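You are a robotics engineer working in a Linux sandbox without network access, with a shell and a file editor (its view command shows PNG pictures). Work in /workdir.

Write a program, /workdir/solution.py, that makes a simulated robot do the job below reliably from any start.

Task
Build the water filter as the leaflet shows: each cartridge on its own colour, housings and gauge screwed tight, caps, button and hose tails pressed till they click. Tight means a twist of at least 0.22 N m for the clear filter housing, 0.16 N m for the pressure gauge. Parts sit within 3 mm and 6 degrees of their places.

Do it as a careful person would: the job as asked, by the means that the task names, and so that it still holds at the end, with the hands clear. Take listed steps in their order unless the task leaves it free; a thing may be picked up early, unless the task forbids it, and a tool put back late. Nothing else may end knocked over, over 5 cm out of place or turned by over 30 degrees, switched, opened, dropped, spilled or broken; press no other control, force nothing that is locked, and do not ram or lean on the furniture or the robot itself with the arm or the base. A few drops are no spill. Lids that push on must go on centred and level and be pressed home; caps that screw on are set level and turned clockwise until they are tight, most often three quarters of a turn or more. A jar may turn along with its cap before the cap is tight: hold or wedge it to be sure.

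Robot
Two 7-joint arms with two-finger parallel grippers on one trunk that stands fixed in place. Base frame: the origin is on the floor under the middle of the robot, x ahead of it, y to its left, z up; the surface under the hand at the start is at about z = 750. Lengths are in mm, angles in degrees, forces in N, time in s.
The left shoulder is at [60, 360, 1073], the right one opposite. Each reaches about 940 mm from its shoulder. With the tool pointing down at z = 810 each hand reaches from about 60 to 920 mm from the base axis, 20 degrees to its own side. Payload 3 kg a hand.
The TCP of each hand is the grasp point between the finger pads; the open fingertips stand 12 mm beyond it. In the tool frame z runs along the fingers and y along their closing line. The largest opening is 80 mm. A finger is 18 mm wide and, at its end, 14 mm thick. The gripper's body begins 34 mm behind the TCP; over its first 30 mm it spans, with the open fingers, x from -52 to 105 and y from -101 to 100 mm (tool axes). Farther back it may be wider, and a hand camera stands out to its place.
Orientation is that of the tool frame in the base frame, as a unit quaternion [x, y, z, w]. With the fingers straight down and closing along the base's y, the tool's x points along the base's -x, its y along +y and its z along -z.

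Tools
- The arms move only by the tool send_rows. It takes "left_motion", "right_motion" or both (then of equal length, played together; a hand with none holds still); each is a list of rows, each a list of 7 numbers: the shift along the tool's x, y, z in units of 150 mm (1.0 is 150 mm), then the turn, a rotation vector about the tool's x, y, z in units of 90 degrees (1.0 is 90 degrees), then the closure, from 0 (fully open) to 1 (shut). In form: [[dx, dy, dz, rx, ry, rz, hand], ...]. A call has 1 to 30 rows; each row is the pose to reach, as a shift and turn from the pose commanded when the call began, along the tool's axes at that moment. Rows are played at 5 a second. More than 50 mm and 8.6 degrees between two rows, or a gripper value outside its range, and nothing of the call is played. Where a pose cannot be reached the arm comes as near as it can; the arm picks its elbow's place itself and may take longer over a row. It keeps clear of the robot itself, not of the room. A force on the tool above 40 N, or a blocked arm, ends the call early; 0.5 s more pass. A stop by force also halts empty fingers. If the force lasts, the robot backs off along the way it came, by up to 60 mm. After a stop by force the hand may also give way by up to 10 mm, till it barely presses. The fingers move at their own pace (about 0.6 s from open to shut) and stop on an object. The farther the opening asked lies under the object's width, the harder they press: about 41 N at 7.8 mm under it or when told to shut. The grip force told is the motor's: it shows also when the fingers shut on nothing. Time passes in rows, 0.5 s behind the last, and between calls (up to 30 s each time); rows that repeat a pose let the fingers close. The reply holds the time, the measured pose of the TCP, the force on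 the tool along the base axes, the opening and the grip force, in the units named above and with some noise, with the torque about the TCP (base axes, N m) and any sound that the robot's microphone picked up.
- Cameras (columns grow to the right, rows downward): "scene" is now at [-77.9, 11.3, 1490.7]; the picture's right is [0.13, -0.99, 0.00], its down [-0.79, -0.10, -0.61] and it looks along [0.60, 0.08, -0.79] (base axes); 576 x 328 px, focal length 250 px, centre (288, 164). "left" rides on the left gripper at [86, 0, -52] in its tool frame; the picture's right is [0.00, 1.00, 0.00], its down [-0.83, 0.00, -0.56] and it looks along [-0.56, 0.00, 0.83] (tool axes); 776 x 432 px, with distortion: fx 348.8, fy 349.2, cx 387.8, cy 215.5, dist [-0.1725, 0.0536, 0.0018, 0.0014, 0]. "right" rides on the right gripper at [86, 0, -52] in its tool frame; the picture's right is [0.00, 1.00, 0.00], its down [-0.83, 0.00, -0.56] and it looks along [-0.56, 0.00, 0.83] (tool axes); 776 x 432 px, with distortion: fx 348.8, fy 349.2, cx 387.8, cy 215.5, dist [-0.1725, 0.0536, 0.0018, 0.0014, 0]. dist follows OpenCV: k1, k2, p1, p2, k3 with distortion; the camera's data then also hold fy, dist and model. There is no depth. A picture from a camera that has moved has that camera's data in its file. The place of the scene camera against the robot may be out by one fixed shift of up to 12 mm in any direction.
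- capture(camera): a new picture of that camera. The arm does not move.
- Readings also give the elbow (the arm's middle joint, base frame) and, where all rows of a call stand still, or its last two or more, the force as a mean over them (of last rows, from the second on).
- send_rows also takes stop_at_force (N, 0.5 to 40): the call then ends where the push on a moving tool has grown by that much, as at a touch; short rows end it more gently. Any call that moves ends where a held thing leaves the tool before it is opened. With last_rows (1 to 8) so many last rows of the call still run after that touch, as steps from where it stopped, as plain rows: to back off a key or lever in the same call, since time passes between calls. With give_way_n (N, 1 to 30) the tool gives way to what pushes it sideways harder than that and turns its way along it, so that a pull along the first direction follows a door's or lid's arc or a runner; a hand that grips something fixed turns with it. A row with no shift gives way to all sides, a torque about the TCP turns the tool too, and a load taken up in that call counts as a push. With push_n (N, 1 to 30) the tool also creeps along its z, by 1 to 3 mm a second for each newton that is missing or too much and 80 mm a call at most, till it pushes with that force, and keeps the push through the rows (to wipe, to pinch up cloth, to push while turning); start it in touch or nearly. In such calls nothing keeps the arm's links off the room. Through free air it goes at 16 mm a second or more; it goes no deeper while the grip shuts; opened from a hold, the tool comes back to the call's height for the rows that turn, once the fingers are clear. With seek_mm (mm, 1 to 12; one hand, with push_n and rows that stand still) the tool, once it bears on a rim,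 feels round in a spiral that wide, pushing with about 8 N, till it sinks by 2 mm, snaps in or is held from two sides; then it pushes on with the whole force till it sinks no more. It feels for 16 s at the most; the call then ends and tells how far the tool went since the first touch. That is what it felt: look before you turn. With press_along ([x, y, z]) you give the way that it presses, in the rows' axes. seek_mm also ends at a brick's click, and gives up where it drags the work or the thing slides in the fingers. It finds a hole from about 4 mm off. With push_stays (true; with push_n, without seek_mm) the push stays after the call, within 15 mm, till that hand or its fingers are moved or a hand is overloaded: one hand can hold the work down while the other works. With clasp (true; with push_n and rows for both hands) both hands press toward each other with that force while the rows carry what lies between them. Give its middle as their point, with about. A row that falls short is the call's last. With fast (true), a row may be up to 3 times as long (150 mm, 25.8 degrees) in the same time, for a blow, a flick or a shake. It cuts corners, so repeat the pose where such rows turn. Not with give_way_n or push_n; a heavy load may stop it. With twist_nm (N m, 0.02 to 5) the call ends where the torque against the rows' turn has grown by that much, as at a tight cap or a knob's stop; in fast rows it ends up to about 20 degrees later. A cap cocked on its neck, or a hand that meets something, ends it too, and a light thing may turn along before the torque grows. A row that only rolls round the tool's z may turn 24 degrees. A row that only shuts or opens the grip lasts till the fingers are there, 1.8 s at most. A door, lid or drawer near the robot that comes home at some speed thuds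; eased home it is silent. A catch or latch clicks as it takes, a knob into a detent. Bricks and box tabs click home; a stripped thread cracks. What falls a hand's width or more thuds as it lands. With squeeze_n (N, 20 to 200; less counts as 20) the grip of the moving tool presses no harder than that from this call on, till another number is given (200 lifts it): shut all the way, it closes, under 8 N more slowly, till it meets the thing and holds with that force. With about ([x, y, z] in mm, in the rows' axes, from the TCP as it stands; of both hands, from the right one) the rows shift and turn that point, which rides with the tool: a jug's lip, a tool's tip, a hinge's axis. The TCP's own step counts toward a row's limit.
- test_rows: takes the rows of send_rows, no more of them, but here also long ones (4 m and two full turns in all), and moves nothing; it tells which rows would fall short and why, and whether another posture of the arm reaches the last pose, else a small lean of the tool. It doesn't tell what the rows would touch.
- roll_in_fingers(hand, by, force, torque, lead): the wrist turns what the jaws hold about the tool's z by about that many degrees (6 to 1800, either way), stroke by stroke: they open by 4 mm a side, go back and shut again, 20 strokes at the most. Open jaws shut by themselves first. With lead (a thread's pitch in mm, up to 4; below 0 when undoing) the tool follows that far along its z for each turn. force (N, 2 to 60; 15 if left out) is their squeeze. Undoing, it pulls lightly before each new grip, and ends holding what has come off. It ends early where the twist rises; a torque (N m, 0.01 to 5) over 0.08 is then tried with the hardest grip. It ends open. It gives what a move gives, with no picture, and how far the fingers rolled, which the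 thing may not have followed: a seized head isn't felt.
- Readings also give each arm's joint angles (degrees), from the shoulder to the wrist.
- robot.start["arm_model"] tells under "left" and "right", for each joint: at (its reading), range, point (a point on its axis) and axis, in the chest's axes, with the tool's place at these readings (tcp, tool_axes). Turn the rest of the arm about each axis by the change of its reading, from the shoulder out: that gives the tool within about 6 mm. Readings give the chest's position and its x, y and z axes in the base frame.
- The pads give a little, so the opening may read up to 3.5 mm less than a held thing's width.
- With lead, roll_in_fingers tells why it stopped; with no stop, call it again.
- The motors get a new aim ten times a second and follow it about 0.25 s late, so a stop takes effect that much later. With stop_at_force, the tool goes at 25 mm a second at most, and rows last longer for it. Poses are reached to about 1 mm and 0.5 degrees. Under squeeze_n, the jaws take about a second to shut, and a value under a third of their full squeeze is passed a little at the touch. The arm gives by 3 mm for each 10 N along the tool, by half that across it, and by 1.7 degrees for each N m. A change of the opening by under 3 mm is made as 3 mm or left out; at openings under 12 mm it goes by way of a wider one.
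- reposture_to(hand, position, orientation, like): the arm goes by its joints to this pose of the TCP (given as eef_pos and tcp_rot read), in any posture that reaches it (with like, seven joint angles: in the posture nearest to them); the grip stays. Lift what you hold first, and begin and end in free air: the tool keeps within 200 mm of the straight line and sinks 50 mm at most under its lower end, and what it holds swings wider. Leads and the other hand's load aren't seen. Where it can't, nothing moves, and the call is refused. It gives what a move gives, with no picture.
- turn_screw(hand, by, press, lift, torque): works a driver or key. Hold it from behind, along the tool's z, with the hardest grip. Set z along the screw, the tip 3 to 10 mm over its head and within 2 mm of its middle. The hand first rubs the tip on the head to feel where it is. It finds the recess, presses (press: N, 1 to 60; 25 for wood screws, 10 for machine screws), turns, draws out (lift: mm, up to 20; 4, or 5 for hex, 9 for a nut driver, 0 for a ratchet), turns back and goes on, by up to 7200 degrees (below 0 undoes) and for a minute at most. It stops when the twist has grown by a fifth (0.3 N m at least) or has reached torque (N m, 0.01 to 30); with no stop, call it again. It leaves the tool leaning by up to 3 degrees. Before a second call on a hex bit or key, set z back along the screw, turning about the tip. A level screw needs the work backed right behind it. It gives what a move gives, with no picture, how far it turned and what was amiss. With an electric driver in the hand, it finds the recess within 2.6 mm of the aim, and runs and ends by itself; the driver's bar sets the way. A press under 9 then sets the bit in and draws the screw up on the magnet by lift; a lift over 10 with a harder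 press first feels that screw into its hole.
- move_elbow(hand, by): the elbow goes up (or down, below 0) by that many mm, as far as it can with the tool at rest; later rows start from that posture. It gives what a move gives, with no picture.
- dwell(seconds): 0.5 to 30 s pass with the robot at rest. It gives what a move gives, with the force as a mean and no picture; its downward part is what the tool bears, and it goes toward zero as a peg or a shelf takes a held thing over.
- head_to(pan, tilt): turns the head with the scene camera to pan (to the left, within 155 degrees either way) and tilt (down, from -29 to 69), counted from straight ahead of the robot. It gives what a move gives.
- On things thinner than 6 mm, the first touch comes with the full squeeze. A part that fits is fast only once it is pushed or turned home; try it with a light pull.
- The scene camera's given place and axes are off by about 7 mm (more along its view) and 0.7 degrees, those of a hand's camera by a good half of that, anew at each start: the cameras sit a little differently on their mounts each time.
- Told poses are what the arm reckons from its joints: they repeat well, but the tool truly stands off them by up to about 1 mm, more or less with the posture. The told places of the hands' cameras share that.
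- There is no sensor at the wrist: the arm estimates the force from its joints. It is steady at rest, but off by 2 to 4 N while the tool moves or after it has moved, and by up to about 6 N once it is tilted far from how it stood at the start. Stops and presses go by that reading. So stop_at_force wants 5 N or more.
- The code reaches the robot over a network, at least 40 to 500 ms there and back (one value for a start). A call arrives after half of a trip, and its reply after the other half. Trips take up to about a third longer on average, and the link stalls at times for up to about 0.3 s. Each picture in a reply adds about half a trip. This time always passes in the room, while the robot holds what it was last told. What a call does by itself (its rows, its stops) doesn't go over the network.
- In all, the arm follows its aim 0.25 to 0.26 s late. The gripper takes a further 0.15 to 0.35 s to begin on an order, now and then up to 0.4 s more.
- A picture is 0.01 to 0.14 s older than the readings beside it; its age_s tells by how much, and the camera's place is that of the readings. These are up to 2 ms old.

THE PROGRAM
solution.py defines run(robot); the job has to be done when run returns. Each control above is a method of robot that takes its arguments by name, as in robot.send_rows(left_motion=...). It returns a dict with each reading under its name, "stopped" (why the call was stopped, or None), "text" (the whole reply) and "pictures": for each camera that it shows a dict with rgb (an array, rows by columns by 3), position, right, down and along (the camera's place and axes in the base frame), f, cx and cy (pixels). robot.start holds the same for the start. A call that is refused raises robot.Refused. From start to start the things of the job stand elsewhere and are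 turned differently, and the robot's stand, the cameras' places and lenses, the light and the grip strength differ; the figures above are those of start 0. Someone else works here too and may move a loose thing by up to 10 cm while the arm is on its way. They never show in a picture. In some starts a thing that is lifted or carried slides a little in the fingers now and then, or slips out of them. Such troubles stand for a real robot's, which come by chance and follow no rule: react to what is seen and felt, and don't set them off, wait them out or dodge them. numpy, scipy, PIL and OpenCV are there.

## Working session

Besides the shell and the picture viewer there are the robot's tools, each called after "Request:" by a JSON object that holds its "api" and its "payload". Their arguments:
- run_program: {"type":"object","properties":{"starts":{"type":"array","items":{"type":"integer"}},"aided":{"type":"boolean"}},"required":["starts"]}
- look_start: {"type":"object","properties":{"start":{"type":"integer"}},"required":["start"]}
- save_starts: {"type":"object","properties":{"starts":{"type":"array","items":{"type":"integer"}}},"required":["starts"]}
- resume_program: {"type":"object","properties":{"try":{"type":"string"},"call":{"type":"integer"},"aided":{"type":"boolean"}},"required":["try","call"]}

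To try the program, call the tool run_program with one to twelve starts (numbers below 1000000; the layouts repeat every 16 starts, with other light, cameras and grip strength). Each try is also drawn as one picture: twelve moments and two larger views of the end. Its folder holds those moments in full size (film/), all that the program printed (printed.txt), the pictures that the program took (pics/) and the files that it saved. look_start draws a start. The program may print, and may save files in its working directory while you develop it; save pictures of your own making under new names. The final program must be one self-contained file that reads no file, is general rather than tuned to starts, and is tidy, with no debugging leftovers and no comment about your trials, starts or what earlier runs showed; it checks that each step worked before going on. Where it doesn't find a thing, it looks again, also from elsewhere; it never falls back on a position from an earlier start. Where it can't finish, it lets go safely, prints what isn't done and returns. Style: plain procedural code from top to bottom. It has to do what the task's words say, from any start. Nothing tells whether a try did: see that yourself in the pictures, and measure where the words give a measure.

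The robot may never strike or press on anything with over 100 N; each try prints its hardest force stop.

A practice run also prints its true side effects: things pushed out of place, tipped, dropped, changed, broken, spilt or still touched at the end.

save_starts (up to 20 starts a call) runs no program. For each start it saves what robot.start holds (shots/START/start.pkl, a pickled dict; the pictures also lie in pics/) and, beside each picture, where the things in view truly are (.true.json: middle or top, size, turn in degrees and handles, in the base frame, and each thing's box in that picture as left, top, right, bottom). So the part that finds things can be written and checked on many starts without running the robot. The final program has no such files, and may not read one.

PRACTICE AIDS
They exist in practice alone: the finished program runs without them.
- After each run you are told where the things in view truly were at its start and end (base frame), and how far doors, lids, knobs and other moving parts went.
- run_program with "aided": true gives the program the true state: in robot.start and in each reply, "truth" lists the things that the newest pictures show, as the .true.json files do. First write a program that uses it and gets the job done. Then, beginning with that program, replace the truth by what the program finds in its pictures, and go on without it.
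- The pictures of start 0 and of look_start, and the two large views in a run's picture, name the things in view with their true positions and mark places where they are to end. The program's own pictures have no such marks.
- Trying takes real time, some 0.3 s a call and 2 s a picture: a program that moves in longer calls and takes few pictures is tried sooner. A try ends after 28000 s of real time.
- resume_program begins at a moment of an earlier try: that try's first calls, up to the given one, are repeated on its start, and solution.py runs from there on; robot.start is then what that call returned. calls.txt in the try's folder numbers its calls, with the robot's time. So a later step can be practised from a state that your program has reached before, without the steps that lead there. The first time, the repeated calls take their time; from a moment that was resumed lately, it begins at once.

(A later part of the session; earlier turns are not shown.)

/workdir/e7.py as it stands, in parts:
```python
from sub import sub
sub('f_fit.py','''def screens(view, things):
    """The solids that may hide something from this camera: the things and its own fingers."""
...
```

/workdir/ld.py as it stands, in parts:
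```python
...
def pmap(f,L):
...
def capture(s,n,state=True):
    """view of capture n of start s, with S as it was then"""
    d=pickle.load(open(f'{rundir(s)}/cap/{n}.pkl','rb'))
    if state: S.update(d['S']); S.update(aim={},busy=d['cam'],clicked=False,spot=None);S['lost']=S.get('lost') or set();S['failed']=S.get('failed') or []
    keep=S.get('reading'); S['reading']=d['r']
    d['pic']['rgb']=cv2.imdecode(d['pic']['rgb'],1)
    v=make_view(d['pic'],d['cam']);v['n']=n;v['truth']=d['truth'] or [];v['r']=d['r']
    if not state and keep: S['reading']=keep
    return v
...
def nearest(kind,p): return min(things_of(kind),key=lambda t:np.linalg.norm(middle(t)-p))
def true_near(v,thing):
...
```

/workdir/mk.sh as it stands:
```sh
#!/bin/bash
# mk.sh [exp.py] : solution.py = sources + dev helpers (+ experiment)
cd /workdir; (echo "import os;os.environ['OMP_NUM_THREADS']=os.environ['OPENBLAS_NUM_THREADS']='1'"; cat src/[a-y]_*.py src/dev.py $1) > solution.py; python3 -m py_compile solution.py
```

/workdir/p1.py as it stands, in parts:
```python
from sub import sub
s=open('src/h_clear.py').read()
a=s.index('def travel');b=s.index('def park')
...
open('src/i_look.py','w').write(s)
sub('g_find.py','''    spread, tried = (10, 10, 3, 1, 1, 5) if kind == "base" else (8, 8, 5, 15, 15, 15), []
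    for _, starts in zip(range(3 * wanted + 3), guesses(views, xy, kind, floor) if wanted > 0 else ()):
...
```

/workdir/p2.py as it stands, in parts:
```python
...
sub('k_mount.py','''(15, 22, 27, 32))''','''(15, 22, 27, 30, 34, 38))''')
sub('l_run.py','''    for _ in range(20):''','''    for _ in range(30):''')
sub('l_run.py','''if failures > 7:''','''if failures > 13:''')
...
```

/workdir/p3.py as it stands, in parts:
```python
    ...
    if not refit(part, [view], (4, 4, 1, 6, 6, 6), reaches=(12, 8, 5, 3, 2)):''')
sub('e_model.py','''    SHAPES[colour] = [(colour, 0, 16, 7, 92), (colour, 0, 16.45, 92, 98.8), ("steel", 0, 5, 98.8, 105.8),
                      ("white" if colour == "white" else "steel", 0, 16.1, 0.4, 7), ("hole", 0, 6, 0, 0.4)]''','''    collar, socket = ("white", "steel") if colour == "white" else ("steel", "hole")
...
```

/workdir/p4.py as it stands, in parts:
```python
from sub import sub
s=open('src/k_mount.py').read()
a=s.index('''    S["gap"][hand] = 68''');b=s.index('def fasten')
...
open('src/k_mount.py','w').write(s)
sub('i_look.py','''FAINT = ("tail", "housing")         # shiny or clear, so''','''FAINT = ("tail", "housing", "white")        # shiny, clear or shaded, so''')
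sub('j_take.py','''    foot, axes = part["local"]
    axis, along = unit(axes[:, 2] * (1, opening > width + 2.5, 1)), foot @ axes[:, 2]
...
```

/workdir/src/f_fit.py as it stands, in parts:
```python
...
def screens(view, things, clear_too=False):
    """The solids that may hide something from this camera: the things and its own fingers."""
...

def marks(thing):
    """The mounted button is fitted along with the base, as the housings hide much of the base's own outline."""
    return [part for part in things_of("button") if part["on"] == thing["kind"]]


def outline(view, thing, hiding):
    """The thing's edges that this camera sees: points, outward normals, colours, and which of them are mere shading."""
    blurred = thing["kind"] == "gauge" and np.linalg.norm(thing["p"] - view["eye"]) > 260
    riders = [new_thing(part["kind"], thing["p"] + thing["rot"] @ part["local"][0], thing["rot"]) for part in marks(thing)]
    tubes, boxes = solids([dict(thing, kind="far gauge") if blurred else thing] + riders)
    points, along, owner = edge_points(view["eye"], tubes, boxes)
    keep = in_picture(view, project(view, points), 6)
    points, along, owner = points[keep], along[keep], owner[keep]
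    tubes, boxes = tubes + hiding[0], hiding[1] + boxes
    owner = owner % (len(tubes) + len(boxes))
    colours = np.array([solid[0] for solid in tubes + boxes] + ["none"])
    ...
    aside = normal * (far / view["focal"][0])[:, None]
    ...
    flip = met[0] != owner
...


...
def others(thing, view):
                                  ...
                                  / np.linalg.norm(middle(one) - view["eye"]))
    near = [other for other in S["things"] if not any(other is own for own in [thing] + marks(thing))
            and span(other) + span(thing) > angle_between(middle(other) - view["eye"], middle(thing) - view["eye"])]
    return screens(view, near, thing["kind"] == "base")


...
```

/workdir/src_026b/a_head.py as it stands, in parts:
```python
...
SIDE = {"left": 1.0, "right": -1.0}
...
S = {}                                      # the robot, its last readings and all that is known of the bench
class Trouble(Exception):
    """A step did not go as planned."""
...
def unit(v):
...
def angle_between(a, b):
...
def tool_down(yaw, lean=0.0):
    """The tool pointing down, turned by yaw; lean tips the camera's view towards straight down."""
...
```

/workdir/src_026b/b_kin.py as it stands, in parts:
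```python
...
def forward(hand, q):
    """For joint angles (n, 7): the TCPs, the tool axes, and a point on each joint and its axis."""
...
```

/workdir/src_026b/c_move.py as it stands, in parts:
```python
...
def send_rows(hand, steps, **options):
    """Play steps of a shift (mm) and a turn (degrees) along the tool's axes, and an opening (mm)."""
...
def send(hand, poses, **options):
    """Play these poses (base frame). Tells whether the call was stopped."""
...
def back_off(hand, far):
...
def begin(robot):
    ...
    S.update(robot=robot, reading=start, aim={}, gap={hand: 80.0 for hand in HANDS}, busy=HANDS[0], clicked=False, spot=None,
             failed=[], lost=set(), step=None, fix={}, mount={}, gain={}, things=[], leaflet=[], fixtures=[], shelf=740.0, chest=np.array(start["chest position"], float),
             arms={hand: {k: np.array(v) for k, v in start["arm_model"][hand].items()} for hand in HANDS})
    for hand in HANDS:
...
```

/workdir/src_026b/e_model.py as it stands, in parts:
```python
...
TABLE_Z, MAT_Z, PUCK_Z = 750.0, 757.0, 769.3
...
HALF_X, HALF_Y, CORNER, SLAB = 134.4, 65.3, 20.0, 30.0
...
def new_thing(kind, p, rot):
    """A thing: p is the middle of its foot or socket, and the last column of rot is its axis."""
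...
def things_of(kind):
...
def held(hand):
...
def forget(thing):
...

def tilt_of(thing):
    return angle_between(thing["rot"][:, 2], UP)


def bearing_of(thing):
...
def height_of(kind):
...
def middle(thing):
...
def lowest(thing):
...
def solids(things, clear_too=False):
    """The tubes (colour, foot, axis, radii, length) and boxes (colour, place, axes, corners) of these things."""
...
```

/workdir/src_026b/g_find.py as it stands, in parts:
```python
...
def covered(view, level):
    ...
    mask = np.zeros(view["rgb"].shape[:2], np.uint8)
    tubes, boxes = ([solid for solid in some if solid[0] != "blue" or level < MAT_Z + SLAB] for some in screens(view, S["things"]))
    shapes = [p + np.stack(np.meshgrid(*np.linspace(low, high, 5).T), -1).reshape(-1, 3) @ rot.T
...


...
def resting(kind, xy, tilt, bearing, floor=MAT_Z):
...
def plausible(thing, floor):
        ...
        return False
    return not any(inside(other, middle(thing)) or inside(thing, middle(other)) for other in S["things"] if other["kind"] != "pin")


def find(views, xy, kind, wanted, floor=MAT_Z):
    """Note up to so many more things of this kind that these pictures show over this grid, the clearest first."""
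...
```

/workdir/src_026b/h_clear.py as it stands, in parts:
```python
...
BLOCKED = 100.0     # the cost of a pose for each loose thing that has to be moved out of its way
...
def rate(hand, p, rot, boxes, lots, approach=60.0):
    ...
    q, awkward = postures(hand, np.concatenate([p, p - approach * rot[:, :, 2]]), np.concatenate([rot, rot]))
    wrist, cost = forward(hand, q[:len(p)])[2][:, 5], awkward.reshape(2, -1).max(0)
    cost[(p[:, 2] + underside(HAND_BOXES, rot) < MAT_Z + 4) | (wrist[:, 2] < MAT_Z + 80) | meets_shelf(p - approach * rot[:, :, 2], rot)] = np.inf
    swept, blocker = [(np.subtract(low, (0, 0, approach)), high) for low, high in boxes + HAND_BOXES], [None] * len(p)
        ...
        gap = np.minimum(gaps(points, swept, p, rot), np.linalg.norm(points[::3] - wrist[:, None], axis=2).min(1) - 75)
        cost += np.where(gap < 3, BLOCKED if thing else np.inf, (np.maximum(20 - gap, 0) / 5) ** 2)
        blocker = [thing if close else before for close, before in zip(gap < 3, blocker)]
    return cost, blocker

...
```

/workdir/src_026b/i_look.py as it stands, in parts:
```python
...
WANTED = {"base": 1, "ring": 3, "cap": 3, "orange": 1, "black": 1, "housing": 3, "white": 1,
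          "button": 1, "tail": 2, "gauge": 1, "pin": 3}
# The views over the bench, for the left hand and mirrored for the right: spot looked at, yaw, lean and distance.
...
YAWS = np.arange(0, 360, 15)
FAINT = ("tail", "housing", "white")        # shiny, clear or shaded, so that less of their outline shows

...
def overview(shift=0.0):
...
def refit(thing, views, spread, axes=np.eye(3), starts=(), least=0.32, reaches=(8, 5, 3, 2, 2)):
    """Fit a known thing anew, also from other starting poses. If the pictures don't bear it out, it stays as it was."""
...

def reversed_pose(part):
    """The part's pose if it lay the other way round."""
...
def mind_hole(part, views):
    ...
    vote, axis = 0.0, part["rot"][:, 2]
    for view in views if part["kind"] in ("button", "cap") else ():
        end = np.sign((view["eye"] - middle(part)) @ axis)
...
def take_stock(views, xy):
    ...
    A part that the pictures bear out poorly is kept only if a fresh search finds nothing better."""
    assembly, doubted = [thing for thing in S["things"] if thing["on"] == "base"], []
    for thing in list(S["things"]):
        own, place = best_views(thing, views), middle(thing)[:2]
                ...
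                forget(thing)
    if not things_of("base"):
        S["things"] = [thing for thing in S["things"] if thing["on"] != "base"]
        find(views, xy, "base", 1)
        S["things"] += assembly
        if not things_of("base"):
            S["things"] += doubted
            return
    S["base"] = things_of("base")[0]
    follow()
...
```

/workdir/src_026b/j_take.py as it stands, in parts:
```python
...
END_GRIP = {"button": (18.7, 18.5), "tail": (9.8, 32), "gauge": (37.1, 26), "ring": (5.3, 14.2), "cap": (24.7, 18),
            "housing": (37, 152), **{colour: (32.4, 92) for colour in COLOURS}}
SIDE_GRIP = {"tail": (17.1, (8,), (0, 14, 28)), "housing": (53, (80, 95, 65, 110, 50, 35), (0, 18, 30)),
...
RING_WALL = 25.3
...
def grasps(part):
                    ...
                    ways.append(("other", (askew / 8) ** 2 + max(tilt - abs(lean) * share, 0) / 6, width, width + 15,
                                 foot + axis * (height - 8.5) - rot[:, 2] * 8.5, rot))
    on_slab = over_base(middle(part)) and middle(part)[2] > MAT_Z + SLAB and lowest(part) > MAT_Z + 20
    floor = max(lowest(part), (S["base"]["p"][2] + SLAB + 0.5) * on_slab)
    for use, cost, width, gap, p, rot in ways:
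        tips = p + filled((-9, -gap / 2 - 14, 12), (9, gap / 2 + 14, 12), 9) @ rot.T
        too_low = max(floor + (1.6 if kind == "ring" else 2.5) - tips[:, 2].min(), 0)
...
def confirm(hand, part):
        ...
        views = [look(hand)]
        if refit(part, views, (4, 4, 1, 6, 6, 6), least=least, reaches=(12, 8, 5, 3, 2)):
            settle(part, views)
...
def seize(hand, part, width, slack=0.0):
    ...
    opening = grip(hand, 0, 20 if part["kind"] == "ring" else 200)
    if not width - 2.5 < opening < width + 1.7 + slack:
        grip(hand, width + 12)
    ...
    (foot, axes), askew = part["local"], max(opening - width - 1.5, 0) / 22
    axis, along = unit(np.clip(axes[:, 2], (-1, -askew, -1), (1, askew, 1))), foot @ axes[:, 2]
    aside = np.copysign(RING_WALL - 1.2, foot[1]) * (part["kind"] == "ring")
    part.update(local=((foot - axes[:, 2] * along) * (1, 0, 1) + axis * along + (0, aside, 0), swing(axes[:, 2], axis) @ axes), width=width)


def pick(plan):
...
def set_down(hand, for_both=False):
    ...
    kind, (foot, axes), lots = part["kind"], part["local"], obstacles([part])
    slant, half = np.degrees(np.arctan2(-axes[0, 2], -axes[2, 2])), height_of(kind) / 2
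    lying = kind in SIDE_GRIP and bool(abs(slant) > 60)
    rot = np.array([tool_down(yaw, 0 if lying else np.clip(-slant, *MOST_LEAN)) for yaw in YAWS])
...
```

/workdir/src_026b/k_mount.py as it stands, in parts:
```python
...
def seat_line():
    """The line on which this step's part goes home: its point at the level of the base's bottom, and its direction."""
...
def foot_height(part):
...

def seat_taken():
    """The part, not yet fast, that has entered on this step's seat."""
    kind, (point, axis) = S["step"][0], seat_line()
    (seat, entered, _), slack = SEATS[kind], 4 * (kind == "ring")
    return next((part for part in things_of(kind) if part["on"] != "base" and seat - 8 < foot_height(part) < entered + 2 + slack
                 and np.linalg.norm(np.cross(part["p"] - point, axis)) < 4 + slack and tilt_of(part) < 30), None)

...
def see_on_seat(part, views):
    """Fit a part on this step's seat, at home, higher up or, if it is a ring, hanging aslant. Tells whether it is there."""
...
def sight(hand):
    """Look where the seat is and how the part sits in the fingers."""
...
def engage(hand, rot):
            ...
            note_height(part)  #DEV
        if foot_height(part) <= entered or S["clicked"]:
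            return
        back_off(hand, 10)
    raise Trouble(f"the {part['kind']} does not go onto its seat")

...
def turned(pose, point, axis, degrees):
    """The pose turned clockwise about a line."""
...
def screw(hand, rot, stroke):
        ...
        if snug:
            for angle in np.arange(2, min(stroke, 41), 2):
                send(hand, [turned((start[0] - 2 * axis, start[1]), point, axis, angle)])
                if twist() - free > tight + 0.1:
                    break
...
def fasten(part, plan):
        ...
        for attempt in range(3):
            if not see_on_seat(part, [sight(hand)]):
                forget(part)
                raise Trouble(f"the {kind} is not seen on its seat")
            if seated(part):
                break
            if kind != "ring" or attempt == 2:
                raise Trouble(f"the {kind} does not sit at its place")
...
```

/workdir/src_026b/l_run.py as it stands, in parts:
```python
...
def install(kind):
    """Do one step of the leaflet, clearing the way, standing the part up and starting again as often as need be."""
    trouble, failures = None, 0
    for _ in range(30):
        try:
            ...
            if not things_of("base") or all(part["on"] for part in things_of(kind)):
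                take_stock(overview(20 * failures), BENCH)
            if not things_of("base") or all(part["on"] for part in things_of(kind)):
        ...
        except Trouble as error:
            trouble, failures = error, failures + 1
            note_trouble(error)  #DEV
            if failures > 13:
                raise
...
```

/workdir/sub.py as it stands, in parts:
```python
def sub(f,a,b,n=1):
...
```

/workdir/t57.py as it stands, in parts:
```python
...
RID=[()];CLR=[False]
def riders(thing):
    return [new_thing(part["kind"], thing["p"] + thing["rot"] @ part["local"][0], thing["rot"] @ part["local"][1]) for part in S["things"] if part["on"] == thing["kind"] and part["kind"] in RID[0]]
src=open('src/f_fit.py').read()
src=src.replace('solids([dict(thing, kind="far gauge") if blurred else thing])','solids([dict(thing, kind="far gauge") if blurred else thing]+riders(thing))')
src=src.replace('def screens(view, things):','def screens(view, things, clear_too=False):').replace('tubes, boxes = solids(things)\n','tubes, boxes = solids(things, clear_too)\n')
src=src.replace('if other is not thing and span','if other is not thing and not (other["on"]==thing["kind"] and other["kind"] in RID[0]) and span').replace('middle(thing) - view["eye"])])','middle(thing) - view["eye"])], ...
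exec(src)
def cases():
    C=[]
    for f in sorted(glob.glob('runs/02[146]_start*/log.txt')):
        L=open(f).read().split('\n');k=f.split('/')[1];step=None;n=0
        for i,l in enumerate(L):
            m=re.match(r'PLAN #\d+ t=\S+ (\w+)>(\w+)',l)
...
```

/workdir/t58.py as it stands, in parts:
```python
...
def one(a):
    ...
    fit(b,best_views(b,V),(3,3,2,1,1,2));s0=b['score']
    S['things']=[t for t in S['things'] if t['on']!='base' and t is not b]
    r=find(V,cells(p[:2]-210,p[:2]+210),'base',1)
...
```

```bash
cd /workdir; cat > e8.py <<'E'
from sub import sub
# riders
sub('f_fit.py','''def marks(thing):
    """The mounted button is fitted along with the base, as the housings hide much of the base's own outline."""
    return [part for part in things_of("button") if part["on"] == thing["kind"]]


''','')
sub('f_fit.py','''    riders = [new_thing(part["kind"], thing["p"] + thing["rot"] @ part["local"][0], thing["rot"]) for part in marks(thing)]
    tubes, boxes = solids([dict(thing, kind="far gauge") if blurred else thing] + riders)
''','''    marks = [part for part in riders(thing) if part["kind"] == "button"]
    tubes, boxes = solids([dict(thing, kind="far gauge") if blurred else thing] + marks)
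''')
sub('f_fit.py','''    """The thing's edges that this camera sees: points, outward normals, colours, and which of them are mere shading."""''',
'''    """The thing's edges that this camera sees: points, outward normals, colours, and which of them are mere shading.
    Once mounted, the button counts as a mark on the base."""''')
sub('f_fit.py','''    near = [other for other in S["things"] if not any(other is own for own in [thing] + marks(thing))
            and span(other) + span(thing) > angle_between(middle(other) - view["eye"], middle(thing) - view["eye"])]
    return screens(view, near, thing["kind"] == "base")
''','''    near = [other for other in S["things"] if other is not thing and other["on"] != thing["kind"]
            and span(other) + span(thing) > angle_between(middle(other) - view["eye"], middle(thing) - view["eye"])]
    return screens(view, near + [part for part in riders(thing) if part["kind"] != "button"], thing["kind"] == "base")
''')
sub('e_model.py','''def tilt_of(thing):''','''def riders(thing):
    """The mounted parts as they would stand if this thing were the base."""
    return [new_thing(part["kind"], thing["p"] + thing["rot"] @ part["local"][0], thing["rot"] @ part["local"][1])
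            for part in S["things"] if part["on"] == thing["kind"]]


def located():
    """The things whose places are known: the mounted parts are lost when the base is."""
    return [thing for thing in S["things"] if thing["on"] != "base" or things_of("base")]


def tilt_of(thing):''')
sub('g_find.py','''for some in screens(view, S["things"]))''','''for some in screens(view, located()))''')
sub('g_find.py','''for other in S["things"] if other["kind"] != "pin")''','''for other in located() if other["kind"] != "pin")''')
sub('i_look.py','''    assembly, doubted = [thing for thing in S["things"] if thing["on"] == "base"], []
''','''    doubted = []
''')
sub('i_look.py','''    if not things_of("base"):
        S["things"] = [thing for thing in S["things"] if thing["on"] != "base"]
        find(views, xy, "base", 1)
        S["things"] += assembly
        if not things_of("base"):
            S["things"] += doubted
            return
''','''    if not things_of("base") and not find(views, xy, "base", 1):
        S["things"] += doubted
        return
''')
sub('i_look.py','''          "button": 1, "tail": 2, "gauge": 1, "pin": 3}''','''          "tail": 2, "button": 1, "gauge": 1, "pin": 3}''')
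# multi-start
sub('i_look.py','''def reversed_pose(part):''','''def other_rests(part):
    """From afar, a button or a cap looks much the same standing and lying: the poses in which it might rest at its spot."""
    floor = min((TABLE_Z, MAT_Z, MAT_Z + SLAB), key=lambda z: abs(z - lowest(part)))
    rests = [resting(part["kind"], middle(part)[:2], *rest, floor) for rest in [(0, 0)] + [(90, bearing) for bearing in YAWS[:12:2]]]
    return [(rest["p"], rest["rot"]) for rest in rests if part["kind"] in STUBBY]


def reversed_pose(part):''')
sub('i_look.py','''FAINT = (''','''STUBBY = ("button", "cap")
FAINT = (''')
sub('i_look.py','''views if part["kind"] in ("button", "cap") else ()''','''views if part["kind"] in STUBBY else ()''')
sub('j_take.py','''(4, 4, 1, 6, 6, 6), least=least,''','''(4, 4, 1, 6, 6, 6), starts=other_rests(part), least=least,''')
E
python3 e8.py; python3 t58.py; cat > t59.py <<'E'
from ld import *
import re
def cases():
    C=[]
    for f in sorted(glob.glob('runs/02[0146]_start*/log.txt')):
        L=open(f).read().split('\n');k=f.split('/')[1]
        for i,l in enumerate(L):
            m=re.match(r'PLAN #\d+ t=\S+ \S+ \w+ \w+ (button|cap) \[(.*)\]',l)
            if m:
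                c=[x for x in L[i:i+14] if 'capture' in x]
                if c: C.append((k,int(c[0][1:].split()[0]),m[1],np.array(eval(m[2]))))
    return C
TR=[]
def note_fit(t,b,tries): TR[:]=tries
def one(c):
    k,n,kind,p=c;v=capture(k,n);part=nearest(kind,p);t=true_near(v,part);t0=tilt_of(part)
    ok=refit(part,[v],(4,4,1,6,6,6),starts=other_rests(part),least=.32,reaches=(12,8,5,3,2))
    a=TR[0];r=max(TR[1:],key=lambda x:x['evidence']);diff=[x for x in TR[1:] if min(angle_between(x['rot'][:,2],s*a['rot'][:,2]) for s in(1,-1))>30]
    w=max(diff,key=lambda x:x['evidence'])
    if w['evidence']>a['evidence']-8 or (part['evidence']!=a['evidence'] and ok):
        print(k[-3:],n,kind,f"was {t0:.0f} first {a['score']:.2f}/{a['evidence']:.0f} t{tilt_of(a):.0f} b{bearing_of(a):.0f} | other {w['score']:.2f}/{w['evidence']:.0f} t{tilt_of(w):.0f} | chosen {part['score']:.2f}/{part['evidence']:.0f} t{tilt_of(part):.0f} b{bearing_of(part):.0f}",ok,t and (t.get('tilt'),(middle(part)-t['centre']).round(1),(middle(a)-t['centre']).round(1)),flush=True)
if __name__=='__main__': C=cases();print(len(C));pmap(one,C)
E
time python3 t59.py
```

```text
222 [435, 437, 439] 13 refit 0.59 [(0.11, -106, array([-65.,  79.,   0.]), 73), (0.1, -117, array([-65.,  90.,  -1.]), 81)] 0
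205 [650, 652, 654] 15 refit 0.68 [(0.26, -38, array([1., 0., 0.]), 1), (0.25, -39, array([1., 0., 0.]), 1)] 0
193 [552, 554, 556] 15 refit 0.65 [] 0
212 [529, 531, 533] 13 refit 0.64 [(0.44, 55, array([-0., -1.,  2.]), 2), (0.44, 54, array([-0., -1.,  2.]), 2)] 1
213 [567, 569, 572] 15 refit 0.66 [(0.06, -158, array([-20.,  70.,  -4.]), 168), (0.05, -160, array([-20.,  70.,  -5.]), 170)] 0
219 [343, 345, 347] 10 refit 0.69 [(0.46, 116, array([-1., -1.,  2.]), 1), (0.45, 115, array([-1., -1.,  2.]), 1)] 1
189multiprocessing.pool.RemoteTraceback: 
"""
Traceback (most recent call last):
  File "/workdir/t59.py", line 18, in one
    a=TR[0];r=max(TR[1:],key=lambda x:x['evidence']);diff=[x for x in TR[1:] if min(angle_between(x['rot'][:,2],s*a['rot'][:,2]) for s in(1,-1))>30]
      ~~^^^
IndexError: list index out of range
"""

The above exception was the direct cause of the following exception:

Traceback (most recent call last):
  File "/workdir/t59.py", line 22, in <module>
    if __name__=='__main__': C=cases();print(len(C));pmap(one,C)
                                                     ~~~~^^^^^^^
  File "/workdir/ld.py", line 52, in pmap
    with mp.Pool(2) as p: return p.map(f,L,1)
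                                 ~~~~~^^^^^^^
IndexError: list index out of range

real	0m25.164s
user	0m47.144s
sys	0m1.090s
```

```bash
cd /workdir; sed -i "s/if t\['on'\]!='base' and t is not b/if t is not b/" t58.py; python3 t58.py; sed -i 's/^def one(c):/import ld;ld.note_fit=note_fit\ndef one(c):/' t59.py; time python3 t59.py
```

```text
222 [435, 437, 439] 13 refit 0.59 [(0.07, -72, array([-61.,  64.,  -1.]), 71), (0.12, -86, array([-65.,  93.,   1.]), 82)] 0
205 [650, 652, 654] 15 refit 0.68 [(0.5, 71, array([ 1.,  0., -0.]), 0), (0.1, -67, array([-1., -2., -1.]), 45)] 1
193 [552, 554, 556] 15 refit 0.65 [] 0
212 [529, 531, 533] 13 refit 0.64 [(0.6, 89, array([ 0., -1.,  0.]), 0), (0.57, 80, array([ 0., -1.,  1.]), 0)] 1
213 [567, 569, 572] 15 refit 0.66 [(0.07, -84, array([-17.,  78.,  -1.]), 179), (0.07, -86, array([-17.,  76.,  -1.]), 177)] 0
219 [343, 345, 347] 10 refit 0.69 [(0.64, 183, array([-1., -1.,  2.]), 1), (0.59, 170, array([-1., -1.,  2.]), 1)] 1
189
166 49 button was 0 first 0.75/19 t3 b-66 | other 0.59/12 t90 | chosen 0.75/19 t3 b-66 True (0, array([ 0.7,  0.1, -0.7]), array([ 0.7,  0.1, -0.7]))
167 37 button was 87 first 0.50/9 t86 b-174 | other 0.37/4 t79 | chosen 0.50/9 t86 b-174 True (90, array([-0.5,  0.6,  0.5]), array([-0.5,  0.6,  0.5]))
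168 356 cap was 0 first 0.67/15 t0 b-139 | other 0.53/9 t81 | chosen 0.67/15 t0 b-139 True (0, array([-0.7, -0.7, -0.2]), array([-0.7, -0.7, -0.2]))
180 38 button was 0 first 0.51/9 t2 b144 | other 0.32/1 t90 | chosen 0.51/9 t2 b144 True (0, array([-0.1, -0.1,  0.4]), array([-0.1, -0.1,  0.4]))
181 361 cap was 27 first 0.56/10 t25 b2 | other 0.40/7 t90 | chosen 0.56/10 t25 b2 True (26, array([-0.1, -0.7, -1.3]), array([-0.1, -0.7, -1.3]))
187 39 button was 0 first 0.71/18 t4 b-116 | other 0.60/12 t90 | chosen 0.71/18 t4 b-116 True (0, array([-1.1, -0.7, -0.6]), array([-1.1, -0.7, -0.6]))
188 44 button was 90 first 0.52/12 t90 b-173 | other 0.52/11 t0 | chosen 0.52/12 t90 b-173 True (90, array([ 0.8, -0.6,  0.3]), array([ 0.8, -0.6,  0.3]))
188 51 button was 91 first 0.48/8 t94 b-175 | other 0.37/3 t6 | chosen 0.48/8 t94 b-175 True (90, array([1.6, 0.2, 0.9]), array([1.6, 0.2, 0.9]))
188 62 button was 0 first 0.59/15 t3 b-121 | other 0.48/8 t91 | chosen 0.59/15 t3 b-121 True (0, array([ 0.5, -0.1, -0.8]), array([ 0.5, -0.1, -0.8]))
189 39 button was 0 first 0.76/19 t3 b-60 | other 0.58/11 t90 | chosen 0.76/19 t3 b-60 True (0, array([ 1.3,  0.8, -0.6]), array([ 1.3,  0.8, -0.6]))
194 323 cap was 0 first 0.00/-10 t0 b82 | other 0.00/-9 t90 | chosen 0.00/-10 t0 b-12 False (0, array([-26.2,  85.6,  -0.4]), array([-26.4,  86.1,  -0.4]))
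196 38 button was 0 first 0.56/10 t2 b-131 | other 0.37/4 t90 | chosen 0.56/10 t2 b-131 True (0, array([-2.4,  0.3,  0.4]), array([-2.4,  0.3,  0.4]))
197 375 cap was 25 first 0.61/13 t26 b2 | other 0.41/7 t95 | chosen 0.61/13 t26 b2 True (26, array([-0.6, -0.1, -0.7]), array([-0.6, -0.1, -0.7]))
199 37 button was 87 first 0.56/9 t87 b-174 | other 0.55/10 t5 | chosen 0.58/14 t90 b5 True (90, array([ 0.3, -0.2, -0.1]), array([ 0.2, -0.3, -0. ]))
202 318 cap was 0 first 0.55/12 t2 b-99 | other 0.49/8 t84 | chosen 0.55/12 t2 b-99 True (0, array([ 0.2, -1.1,  0.4]), array([ 0.2, -1.1,  0.4]))
203 73 button was 0 first 0.64/15 t3 b-96 | other 0.54/10 t91 | chosen 0.64/15 t3 b-96 True (0, array([-0.6,  0.4, -0.7]), array([-0.6,  0.4, -0.7]))
204 47 button was 89 first 0.59/15 t91 b-173 | other 0.59/13 t1 | chosen 0.59/15 t91 b-173 True (90, array([ 1.9, -0.3,  0.4]), array([ 1.9, -0.3,  0.4]))
204 65 button was 0 first 0.61/16 t4 b-122 | other 0.50/9 t91 | chosen 0.61/16 t4 b-122 True (0, array([ 0.9, -0.4, -0.9]), array([ 0.9, -0.4, -0.9]))
206 324 cap was 0 first 0.62/16 t3 b-48 | other 0.51/9 t83 | chosen 0.62/16 t3 b-48 True (0, array([-0.2, -0.6,  0.2]), array([-0.2, -0.6,  0.2]))
212 107 button was 0 first 0.49/8 t1 b-125 | other 0.33/2 t91 | chosen 0.49/8 t1 b-125 True (0, array([-1.1, -0.3,  0.7]), array([-1.1, -0.3,  0.7]))
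213 376 cap was 26 first 0.60/11 t25 b1 | other 0.43/7 t94 | chosen 0.60/11 t25 b1 True (26, array([-1. , -0.1, -1.6]), array([-1. , -0.1, -1.6]))
215 65 button was 97 first 0.51/8 t92 b6 | other 0.39/4 t4 | chosen 0.51/8 t92 b6 True (90, array([-0.1,  0.1,  1.1]), array([-0.1,  0.1,  1.1]))
215 84 button was 90 first 0.64/12 t87 b-118 | other 0.61/13 t89 | chosen 0.64/12 t87 b-118 True (90, array([-0.4, -1.1, -0.3]), array([-0.4, -1.1, -0.3]))
215 108 button was 90 first 0.20/-3 t90 b-86 | other 0.49/8 t75 | chosen 0.53/11 t94 b93 True (90, array([-0.6, -0.6, -0.1]), array([-0.7,  4.5, -0.1]))
219 39 button was 0 first 0.65/15 t3 b-108 | other 0.54/9 t88 | chosen 0.65/15 t3 b-108 True (0, array([-0.9, -0.2, -0.6]), array([-0.9, -0.2, -0.6]))
219 338 cap was 0 first 0.01/-10 t0 b-83 | other 0.01/-10 t90 | chosen 0.01/-10 t0 b78 False (1, array([24.7, 35. , -1.4]), array([24.8, 34.9, -1.4]))
220 39 button was 10 first 0.19/-2 t10 b-133 | other 0.28/3 t99 | chosen 0.28/3 t10 b-136 False (90, array([  84. , -166.5,    3. ]), array([  82.6, -166.4,    3. ]))
220 52 button was 14 first 0.40/6 t13 b-71 | other 0.54/10 t89 | chosen 0.54/10 t89 b4 True (90, array([-1. , -0.3, -0.2]), array([-1.7,  0.8, -1.8]))
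220 66 button was 0 first 0.42/5 t3 b174 | other 0.77/17 t85 | chosen 0.77/17 t85 b123 True (90, array([ 0.8,  1. , -0.1]), array([ 1.9,  1.6, -1.9]))
222 368 cap was 0 first 0.61/15 t3 b-26 | other 0.47/7 t84 | chosen 0.61/15 t3 b-26 True (0, array([-0.5, -0.3,  0.2]), array([-0.5, -0.3,  0.2]))
real	0m21.844s
user	0m40.957s
sys	0m1.091s
```

```bash
cd /workdir; cat > e9.py <<'E'
from sub import sub
sub('j_take.py','(32.4, 92) for colour','(32, 92) for colour')
sub('j_take.py','if not width - 2.5 < opening < width + 1.7 + slack:','if not width - 1.7 < opening < width + 1.7 + slack:')
# across the ends
sub('j_take.py','''                                 foot + axis * (height - 8.5) - rot[:, 2] * 8.5, rot))
''','''                                 foot + axis * (height - 8.5) - rot[:, 2] * 8.5, rot))
    if kind in STUBBY and abs(tilt - 90) < 15:
        for rot in (tool_down(bearing - 90), tool_down(bearing + 90)):
            ways += [("other", 25 + abs(x), height_of(kind), height_of(kind) + 10, middle(part) + x * rot[:, 0], rot) for x in (-4, 0, 4)]
''')
sub('j_take.py','''    axis, along = unit(np.clip(axes[:, 2], (-1, -askew, -1), (1, askew, 1))), foot @ axes[:, 2]
    aside = np.copysign(RING_WALL - 1.2, foot[1]) * (part["kind"] == "ring")
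''','''    axis, along = unit(np.clip(axes[:, 2], (-1, -askew, -1), (1, askew, 1))), foot @ axes[:, 2]
    aside = np.copysign(RING_WALL - 1.2, foot[1]) * (part["kind"] == "ring")
    if abs(axes[1, 2]) > 0.9:
        axis, along = np.array([0, np.sign(axes[1, 2]), 0]), -width / 2
''')
sub('j_take.py','''    slant, half = np.degrees(np.arctan2(-axes[0, 2], -axes[2, 2])), height_of(kind) / 2
''','''    slant, half = np.degrees(np.arctan2(-axes[0, 2], -axes[2, 2])) * (abs(axes[1, 2]) < 0.9), height_of(kind) / 2
''')
# seek that slid off
sub('k_mount.py','''        if foot_height(part) <= entered or S["clicked"]:
            return
        back_off(hand, 10)
''','''        if foot_height(part) <= entered and off_line(part) < 5.5 or S["clicked"]:
            return
        back_off(hand, max(entered + 9 - foot_height(part), 8))
''')
sub('k_mount.py','''def seat_taken():
    """The part, not yet fast, that has entered on this step's seat."""
    kind, (point, axis) = S["step"][0], seat_line()
''','''def off_line(part):
    point, axis = seat_line()
    return float(np.linalg.norm(np.cross(part["p"] - point, axis)))


def seat_taken():
    """The part, not yet fast, that has entered on this step's seat."""
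    kind = S["step"][0]
''')
sub('k_mount.py','''and np.linalg.norm(np.cross(part["p"] - point, axis)) < 4 + slack and''','''and off_line(part) < 4 + slack and''')
# snug steps
sub('k_mount.py','''            for angle in np.arange(2, min(stroke, 41), 2):
                send(hand, [turned((start[0] - 2 * axis, start[1]), point, axis, angle)])
''','''            for step in range(20):
                send_rows(hand, [((0, 0, 2 * (step == 0)), (0, 0, 2), 0)])
''')
# cross-body
sub('h_clear.py','''    wrist, cost = forward(hand, q[:len(p)])[2][:, 5], awkward.reshape(2, -1).max(0)
''','''    wrist = forward(hand, q[:len(p)])[2][:, 5]
    cost = awkward.reshape(2, -1).max(0) + (np.clip(-SIDE[hand] * wrist[:, 1] - 200, 0, 220) / 30) ** 2
''')
sub('h_clear.py','''        cost += np.where(gap < 3, BLOCKED if thing else np.inf, (np.maximum(20 - gap, 0) / 5) ** 2)
        blocker = [thing if close else before for close, before in zip(gap < 3, blocker)]
''','''        close = gap < (3 if thing or S["failures"] < 3 else 0.3)
        cost += np.where(close, BLOCKED if thing else np.inf, (np.maximum(20 - gap, 0) / 5) ** 2)
        blocker = [thing if hit else before for hit, before in zip(close, blocker)]
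''')
sub('l_run.py','''    trouble, failures = None, 0
''','''    trouble, S["failures"] = None, 0
''')
sub('l_run.py','overview(20 * failures)','overview(20 * S["failures"])')
sub('l_run.py','''            trouble, failures = error, failures + 1
''','''            trouble, S["failures"] = error, S["failures"] + 1
''')
sub('l_run.py','if failures > 13:','if S["failures"] > 13:')
sub('c_move.py','''             failed=[], lost=set(), step=None, fix={}, mount={}, gain={}, things=[], leaflet=[], fixtures=[], shelf=740.0, chest=np.array(start["chest position"], float),
''','''             step=None, failures=0, failed=[], lost=set(), things=[], leaflet=[], fixtures=[], shelf=740.0,
             fix={}, mount={}, gain={}, chest=np.array(start["chest position"], float),
''')
sub('k_mount.py','''            if not see_on_seat(part, [sight(hand)]):
                forget(part)
                raise Trouble(f"the {kind} is not seen on its seat")
''','''            if not see_on_seat(part, [sight(hand)]):
                back_off(hand, 50)
                if not see_on_seat(part, [sight(hand)]):
                    forget(part)
                    raise Trouble(f"the {kind} is not seen on its seat")
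''')
E
python3 e9.py; sed -i "s/S\['failed'\]=S.get('failed') or \[\]/S['failed']=S.get('failed') or [];S['failures']=0/" ld.py; cat t18.py | head -70; grep -n "failures" src/*.py
```

```text
# kinematic dry run of the planner on saved layouts
from ld import *
import ld
G=vars(ld)
def dry(run):
    V,T,d=loadt(run);H=survey_of(run,V);out=[]
    for t in S['things']: t['on']=None
    S.update(base=things_of('base')[0],busy='left',clicked=False,spot=None,fixtures=[],shelf=740.,failed=[],lost=set(),step=None)
    for t in S['things']:
        if t['kind']!='pin': settle(t,best_views(t,H))
    map_bench(H)
    R={};st=dict(rows=0,calls=0,)
    def put(h,p,rot,q):
        R[h+'_eef_pos']=p;R[h+'_tcp_rot']=Rotation.from_matrix(rot).as_quat();R[h+'_joint angles']=q;R[h+'_force']=np.zeros(3);R[h+'_ft_torque']=np.zeros(3)
    for h in HANDS:
        p=np.array([300,580*SIDE[h],1120.]);put(h,p,DOWN,postures(h,p,DOWN)[0][0]);R[h+'_opening']=80
    S['reading']=R;S['aim']={}
    def call(name,**a):
        st['calls']+=1
        if name=='reposture_to':
            out.append('J');put(a['hand'],np.array(a['position']),Rotation.from_quat(a['orientation']).as_matrix(),np.array(a['like']));R['stopped']=None;return dict(stopped=None)
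        h=[h for h in HANDS if h+'_motion' in a][0];p0,r0=tool_pose(h);q=reading(h,'joint angles');last=(p0,r0)
        assert len(a[h+'_motion'])<=30
        for row in a[h+'_motion']:
            st['rows']+=1;p=p0+r0@np.array(row[:3])*150;r=r0@from_rotvec(np.array(row[3:6])*90)
            assert np.linalg.norm(p-last[0])<50 and (angle_of(r@last[1].T)<8.6 or abs(row[3])+abs(row[4])==0),(np.linalg.norm(p-last[0]),angle_of(r@last[1].T));last=(p,r)
            
            if st['rows']%2 and row is not a[h+'_motion'][-1]: continue
            q,room=inverse(h,p,r,q,rounds=10);q=q[0];ok=np.linalg.norm(forward(h,q)[0][0]-p)<3 and angle_of(forward(h,q)[1][0]@r.T)<2;room=np.array([1 if ok else -1])
        if room[0]<0: out.append(f"SHORT{p.round()}{q.round()}");p,r=[x[0] for x in forward(h,q)[:2]]
        if os.environ.get("V"): print(h,len(a[h+"_motion"]),p.round(),q.round(),room.round())
        put(h,p,r,q);R[h+'_opening']=max(S['gap'][h],R.get('w'+h,3) if S['gap'][h]==0 else 0);R['stopped']=None;return dict(stopped=None)
    sz=G['seize0']=G.get('seize0',G['seize'])
    def seize(h,part,w,slack=0): R['w'+h]=w; sz(h,part,w)
    def see_on_seat(part,views): put_home(part);return True
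    def press(h,rot): S['clicked']=True
    def screw(h,rot,stroke): out.append(f'stroke{stroke:.0f}');held(h)['on']=None
    def note_plan(plan):
        out.append(('\n   ' if not plan['mount'] and 0 else '')+f"{plan['part']['kind']}:{plan['hand'][0].upper()}{plan['use'][0]}{plan['cost']:.0f}"+('' if plan['mount'] else '*'))
    def nt(e): out.append(f'TROUBLE({e})'); raise KeyError
    nop=lambda *a,**k:True
    G.update(call=call,look=lambda h:follow(),confirm=nop,check_hold=nop,refit=nop,sight=nop,seize=seize,see_on_seat=see_on_seat,screw=screw,press=press,say=nop,note_plan=note_plan,note_trouble=nt,note_height=nop)
    t0=time.process_time()
    for kind,place in STEPS:
        if all(t['on'] for t in things_of(kind)): out.append('no-'+kind);continue
        try: S['step']=(kind,place);install(kind)
        except (KeyError,Trouble):
            for h in HANDS:
                if held(h): forget(held(h))
            if kind in COLOURS: break
    print(int(run.split('t')[-1])%16,' '.join(out),st,f'cpu {time.process_time()-t0:.0f}',flush=True)
if __name__=='__main__':
    runs=sum([NEW if a=='new' else OLD if a=='old' else [r for r in NEW+OLD if r.endswith('t'+a)] for a in sys.argv[1:]],[])
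    if len(runs)==1: dry(runs[0])
    else: pmap(dry,runs)
src/c_move.py:125:             step=None, failures=0, failed=[], lost=set(), things=[], leaflet=[], fixtures=[], shelf=740.0,
src/h_clear.py:81:        close = gap < (3 if thing or S["failures"] < 3 else 0.3)
src/l_run.py:54:    trouble, S["failures"] = None, 0
src/l_run.py:61:                take_stock(overview(20 * S["failures"]), BENCH)
src/l_run.py:77:            trouble, S["failures"] = error, S["failures"] + 1
src/l_run.py:79:            if S["failures"] > 13:
```

```bash
cd /workdir; sed -i "s/failed=\[\],lost=set(),step=None)/failed=[],lost=set(),step=None,failures=0)/" t18.py; cat >> src/dev.py <<'E'
ENDS = (236, 231)
_grasps = grasps
def grasps(part):
    for way in _grasps(part):
        k = int(os.getcwd().split("start")[-1].split("_")[0]) if "start" in os.getcwd() else -1
        if k in ENDS and part["kind"] in STUBBY and way["width"] == height_of(part["kind"]) and not part.get("tested"): way["cost"] -= 60
        yield way
_set_down = set_down
def set_down(hand, for_both=False):
    held(hand)["tested"] = True; _set_down(hand, for_both)
E
(timeout 570 python3 t18.py 96 97 98 100 102 103 109 111 51 53 56 57 58 59 60 62 > v/dry.txt 2>&1 &) ; sleep 565; sed -E 's/stroke135 ?//g' v/dry.txt | cut -c1-420
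```

```text
1 button:Le3 tail:Ls7 tail:Lo53* tail:Rs7 J gauge:Re5 ring:Re7 ring:Re7 ring:Re8 white:Le1 black:Le0 orange:Le1 cap:Re1 J cap:Re0 cap:Ro45* cap:Re1 housing:Ls10 J housing:Ls10 housing:Rs21 {'rows': 2454, 'calls': 236} cpu 46
0 housing:Rs19* button:Re9 tail:Rs20 tail:Ro45* tail:Ls9 gauge:Ro61* gauge:Re9 stroke75 ring:Re7 ring:Re7 ring:Re11 white:Le6 J black:Le0 orange:Le0 cap:Re1 J cap:Re2 cap:Re7 housing:Le4 J housing:Ls10 housing:Rs11 {'rows': 2579, 'calls': 247} cpu 49
2 button:Le8 tail:Ls8 tail:Rs11 gauge:Le9 ring:Re8 J ring:Re8 ring:Le12 J white:Le0 black:Le0 orange:Le0 cap:Re1 J cap:Re1 cap:Lo56* J cap:Le3 housing:Rs12 J housing:Ls13 housing:Ls10 {'rows': 2349, 'calls': 226} cpu 38
4 button:Re24 tail:Lo59* J tail:Rs11 orange:Le0* tail:Ro61* J tail:Ls8 gauge:Re5 ring:Re7 ring:Re7 ring:Re10 white:Ls8 J black:Lo61* J black:Ls10 orange:Re0 cap:Re0 cap:Re0 cap:Re6 housing:Rs13 housing:Ls14 housing:Ls17 J {'rows': 2922, 'calls': 275} cpu 47
6 button:Lo44* button:Re1 tail:Ls11 J white:Le2* J tail:Ls9 gauge:Le5 ring:Le11 ring:Re8 ring:Re7 white:Le1 black:Le0 orange:Le0 cap:Le0 cap:Re1 cap:Re1 housing:Le4 housing:Rs14 J housing:Ls14 {'rows': 2348, 'calls': 225} cpu 38
7 housing:Ls7* button:Lo53* button:Le3 tail:Ro53* J tail:Rs9 tail:Lo83* tail:Ls12 gauge:Re3 ring:Re7 ring:Re7 ring:Le13 J white:Le0 black:Le0 orange:Le0 cap:Re1 J cap:Re2 cap:Re4 housing:Re4 housing:Ls19 J housing:Ls20 {'rows': 2667, 'calls': 255} cpu 53
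13 button:Le4 tail:Rs12 J housing:Rs11* tail:Rs21 gauge:Le7 ring:Re8 J ring:Re10 ring:Le15 J white:Re5 J black:Ls7 J orange:Le3 cap:Re1 J cap:Re3 cap:Le8 J housing:Le3 housing:Rs12 J housing:Ls14 {'rows': 2660, 'calls': 246} cpu 43
15 button:Re1 tail:Ls10 J housing:Rs11* housing:Le2* tail:Ls8 gauge:Re7 ring:Re7 ring:Re8 ring:Re14 white:Re0 black:Le1 J orange:Le0 cap:Re1 J cap:Re1 cap:Le5 housing:Le3 housing:Le3 housing:Ls11 {'rows': 2281, 'calls': 222} cpu 40
3 button:Re12 tail:Ro57* tail:Rs7 orange:Le1* tail:Lo48* tail:Rs6 gauge:Le6 ring:Re8 J ring:Re7 ring:Re12 white:Le1 J black:Le0 orange:Le0 cap:Re1 J cap:Re1 cap:Le4 J housing:Ls10 housing:Ls10 J housing:Ls21 J {'rows': 2607, 'calls': 249} cpu 51
5 button:Le0 tail:Rs13 J tail:Ro54* tail:Rs6 gauge:Le6 ring:Re8 J ring:Re9 ring:Le12 J white:Le2 black:Le0 orange:Re6 J cap:Re0 cap:Le3 J cap:Ro46* J cap:Re0 housing:Ls15 J housing:Ls20 J housing:Rs19 {'rows': 2583, 'calls': 245} cpu 42
8 button:Le1 tail:Rs34 J white:Le2* tail:Ls6 black:Le1* gauge:Le9 ring:Re8 J ring:Re7 ring:Re11 white:Le1 J black:Le0 orange:Le8 cap:Re1 J cap:Re10 cap:Lo45* J cap:Le2 housing:Ls10 housing:Ls10 J housing:Rs13 {'rows': 2559, 'calls': 248} cpu 54
9 white:Re5* button:Re4 housing:Le1* tail:Ls9 orange:Re5* tail:Rs21 gauge:Le6 ring:Re8 J ring:Re7 ring:Re10 white:Re0 black:Le1 J orange:Re1 J cap:Re0 cap:Re0 cap:Ro43* cap:Re1 housing:Le4 J housing:Ls17 housing:Ls24 J {'rows': 2545, 'calls': 247} cpu 58
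10 button:Le3 tail:Ls12 tail:Rs23 gauge:Re6 ring:Re8 ring:Re7 ring:Re7 white:Ls8 J black:Le1 orange:Le0 cap:Le0 cap:Re1 J cap:Ro42* cap:Re0 housing:Rs29 housing:Ls9 housing:Ls10 {'rows': 2386, 'calls': 230} cpu 53
11 button:Le3 tail:Lo49* tail:Ls7 tail:Lo61* tail:Ls9 gauge:Re4 ring:Re7 ring:Re7 ring:Re12 white:Re2 black:Le1 J orange:Le0 cap:Re1 J cap:Re1 cap:Le4 J housing:Ls10 housing:Rs13 housing:Ls15 {'rows': 2366, 'calls': 231} cpu 55
12 button:Ro65* button:Re11 tail:Rs15 orange:Le1* tail:Lo51* tail:Rs10 gauge:Le7 ring:Re8 J ring:Re7 ring:Re11 white:Le1 J black:Le0 orange:Le0 cap:Re1 J cap:Re4 cap:Le4 J housing:Ls11 housing:Rs10 housing:Ls15 {'rows': 2564, 'calls': 245} cpu 57
14 button:Le0 tail:Rs9 J tail:Lo52* tail:Ls7 gauge:Re21 ring:Re7 ring:Re9 ring:Le12 J white:Le3 black:Le0 orange:Re5 J cap:Re0 cap:Le4 J cap:Lo62* cap:Le2 housing:Ls12 housing:Ls14 J housing:Rs17 {'rows': 2390, 'calls': 233} cpu 48
```

```bash
cd /workdir; ./mk.sh; rm -rf src_026b; cp -r src src_027
```

```text
(no output)
```

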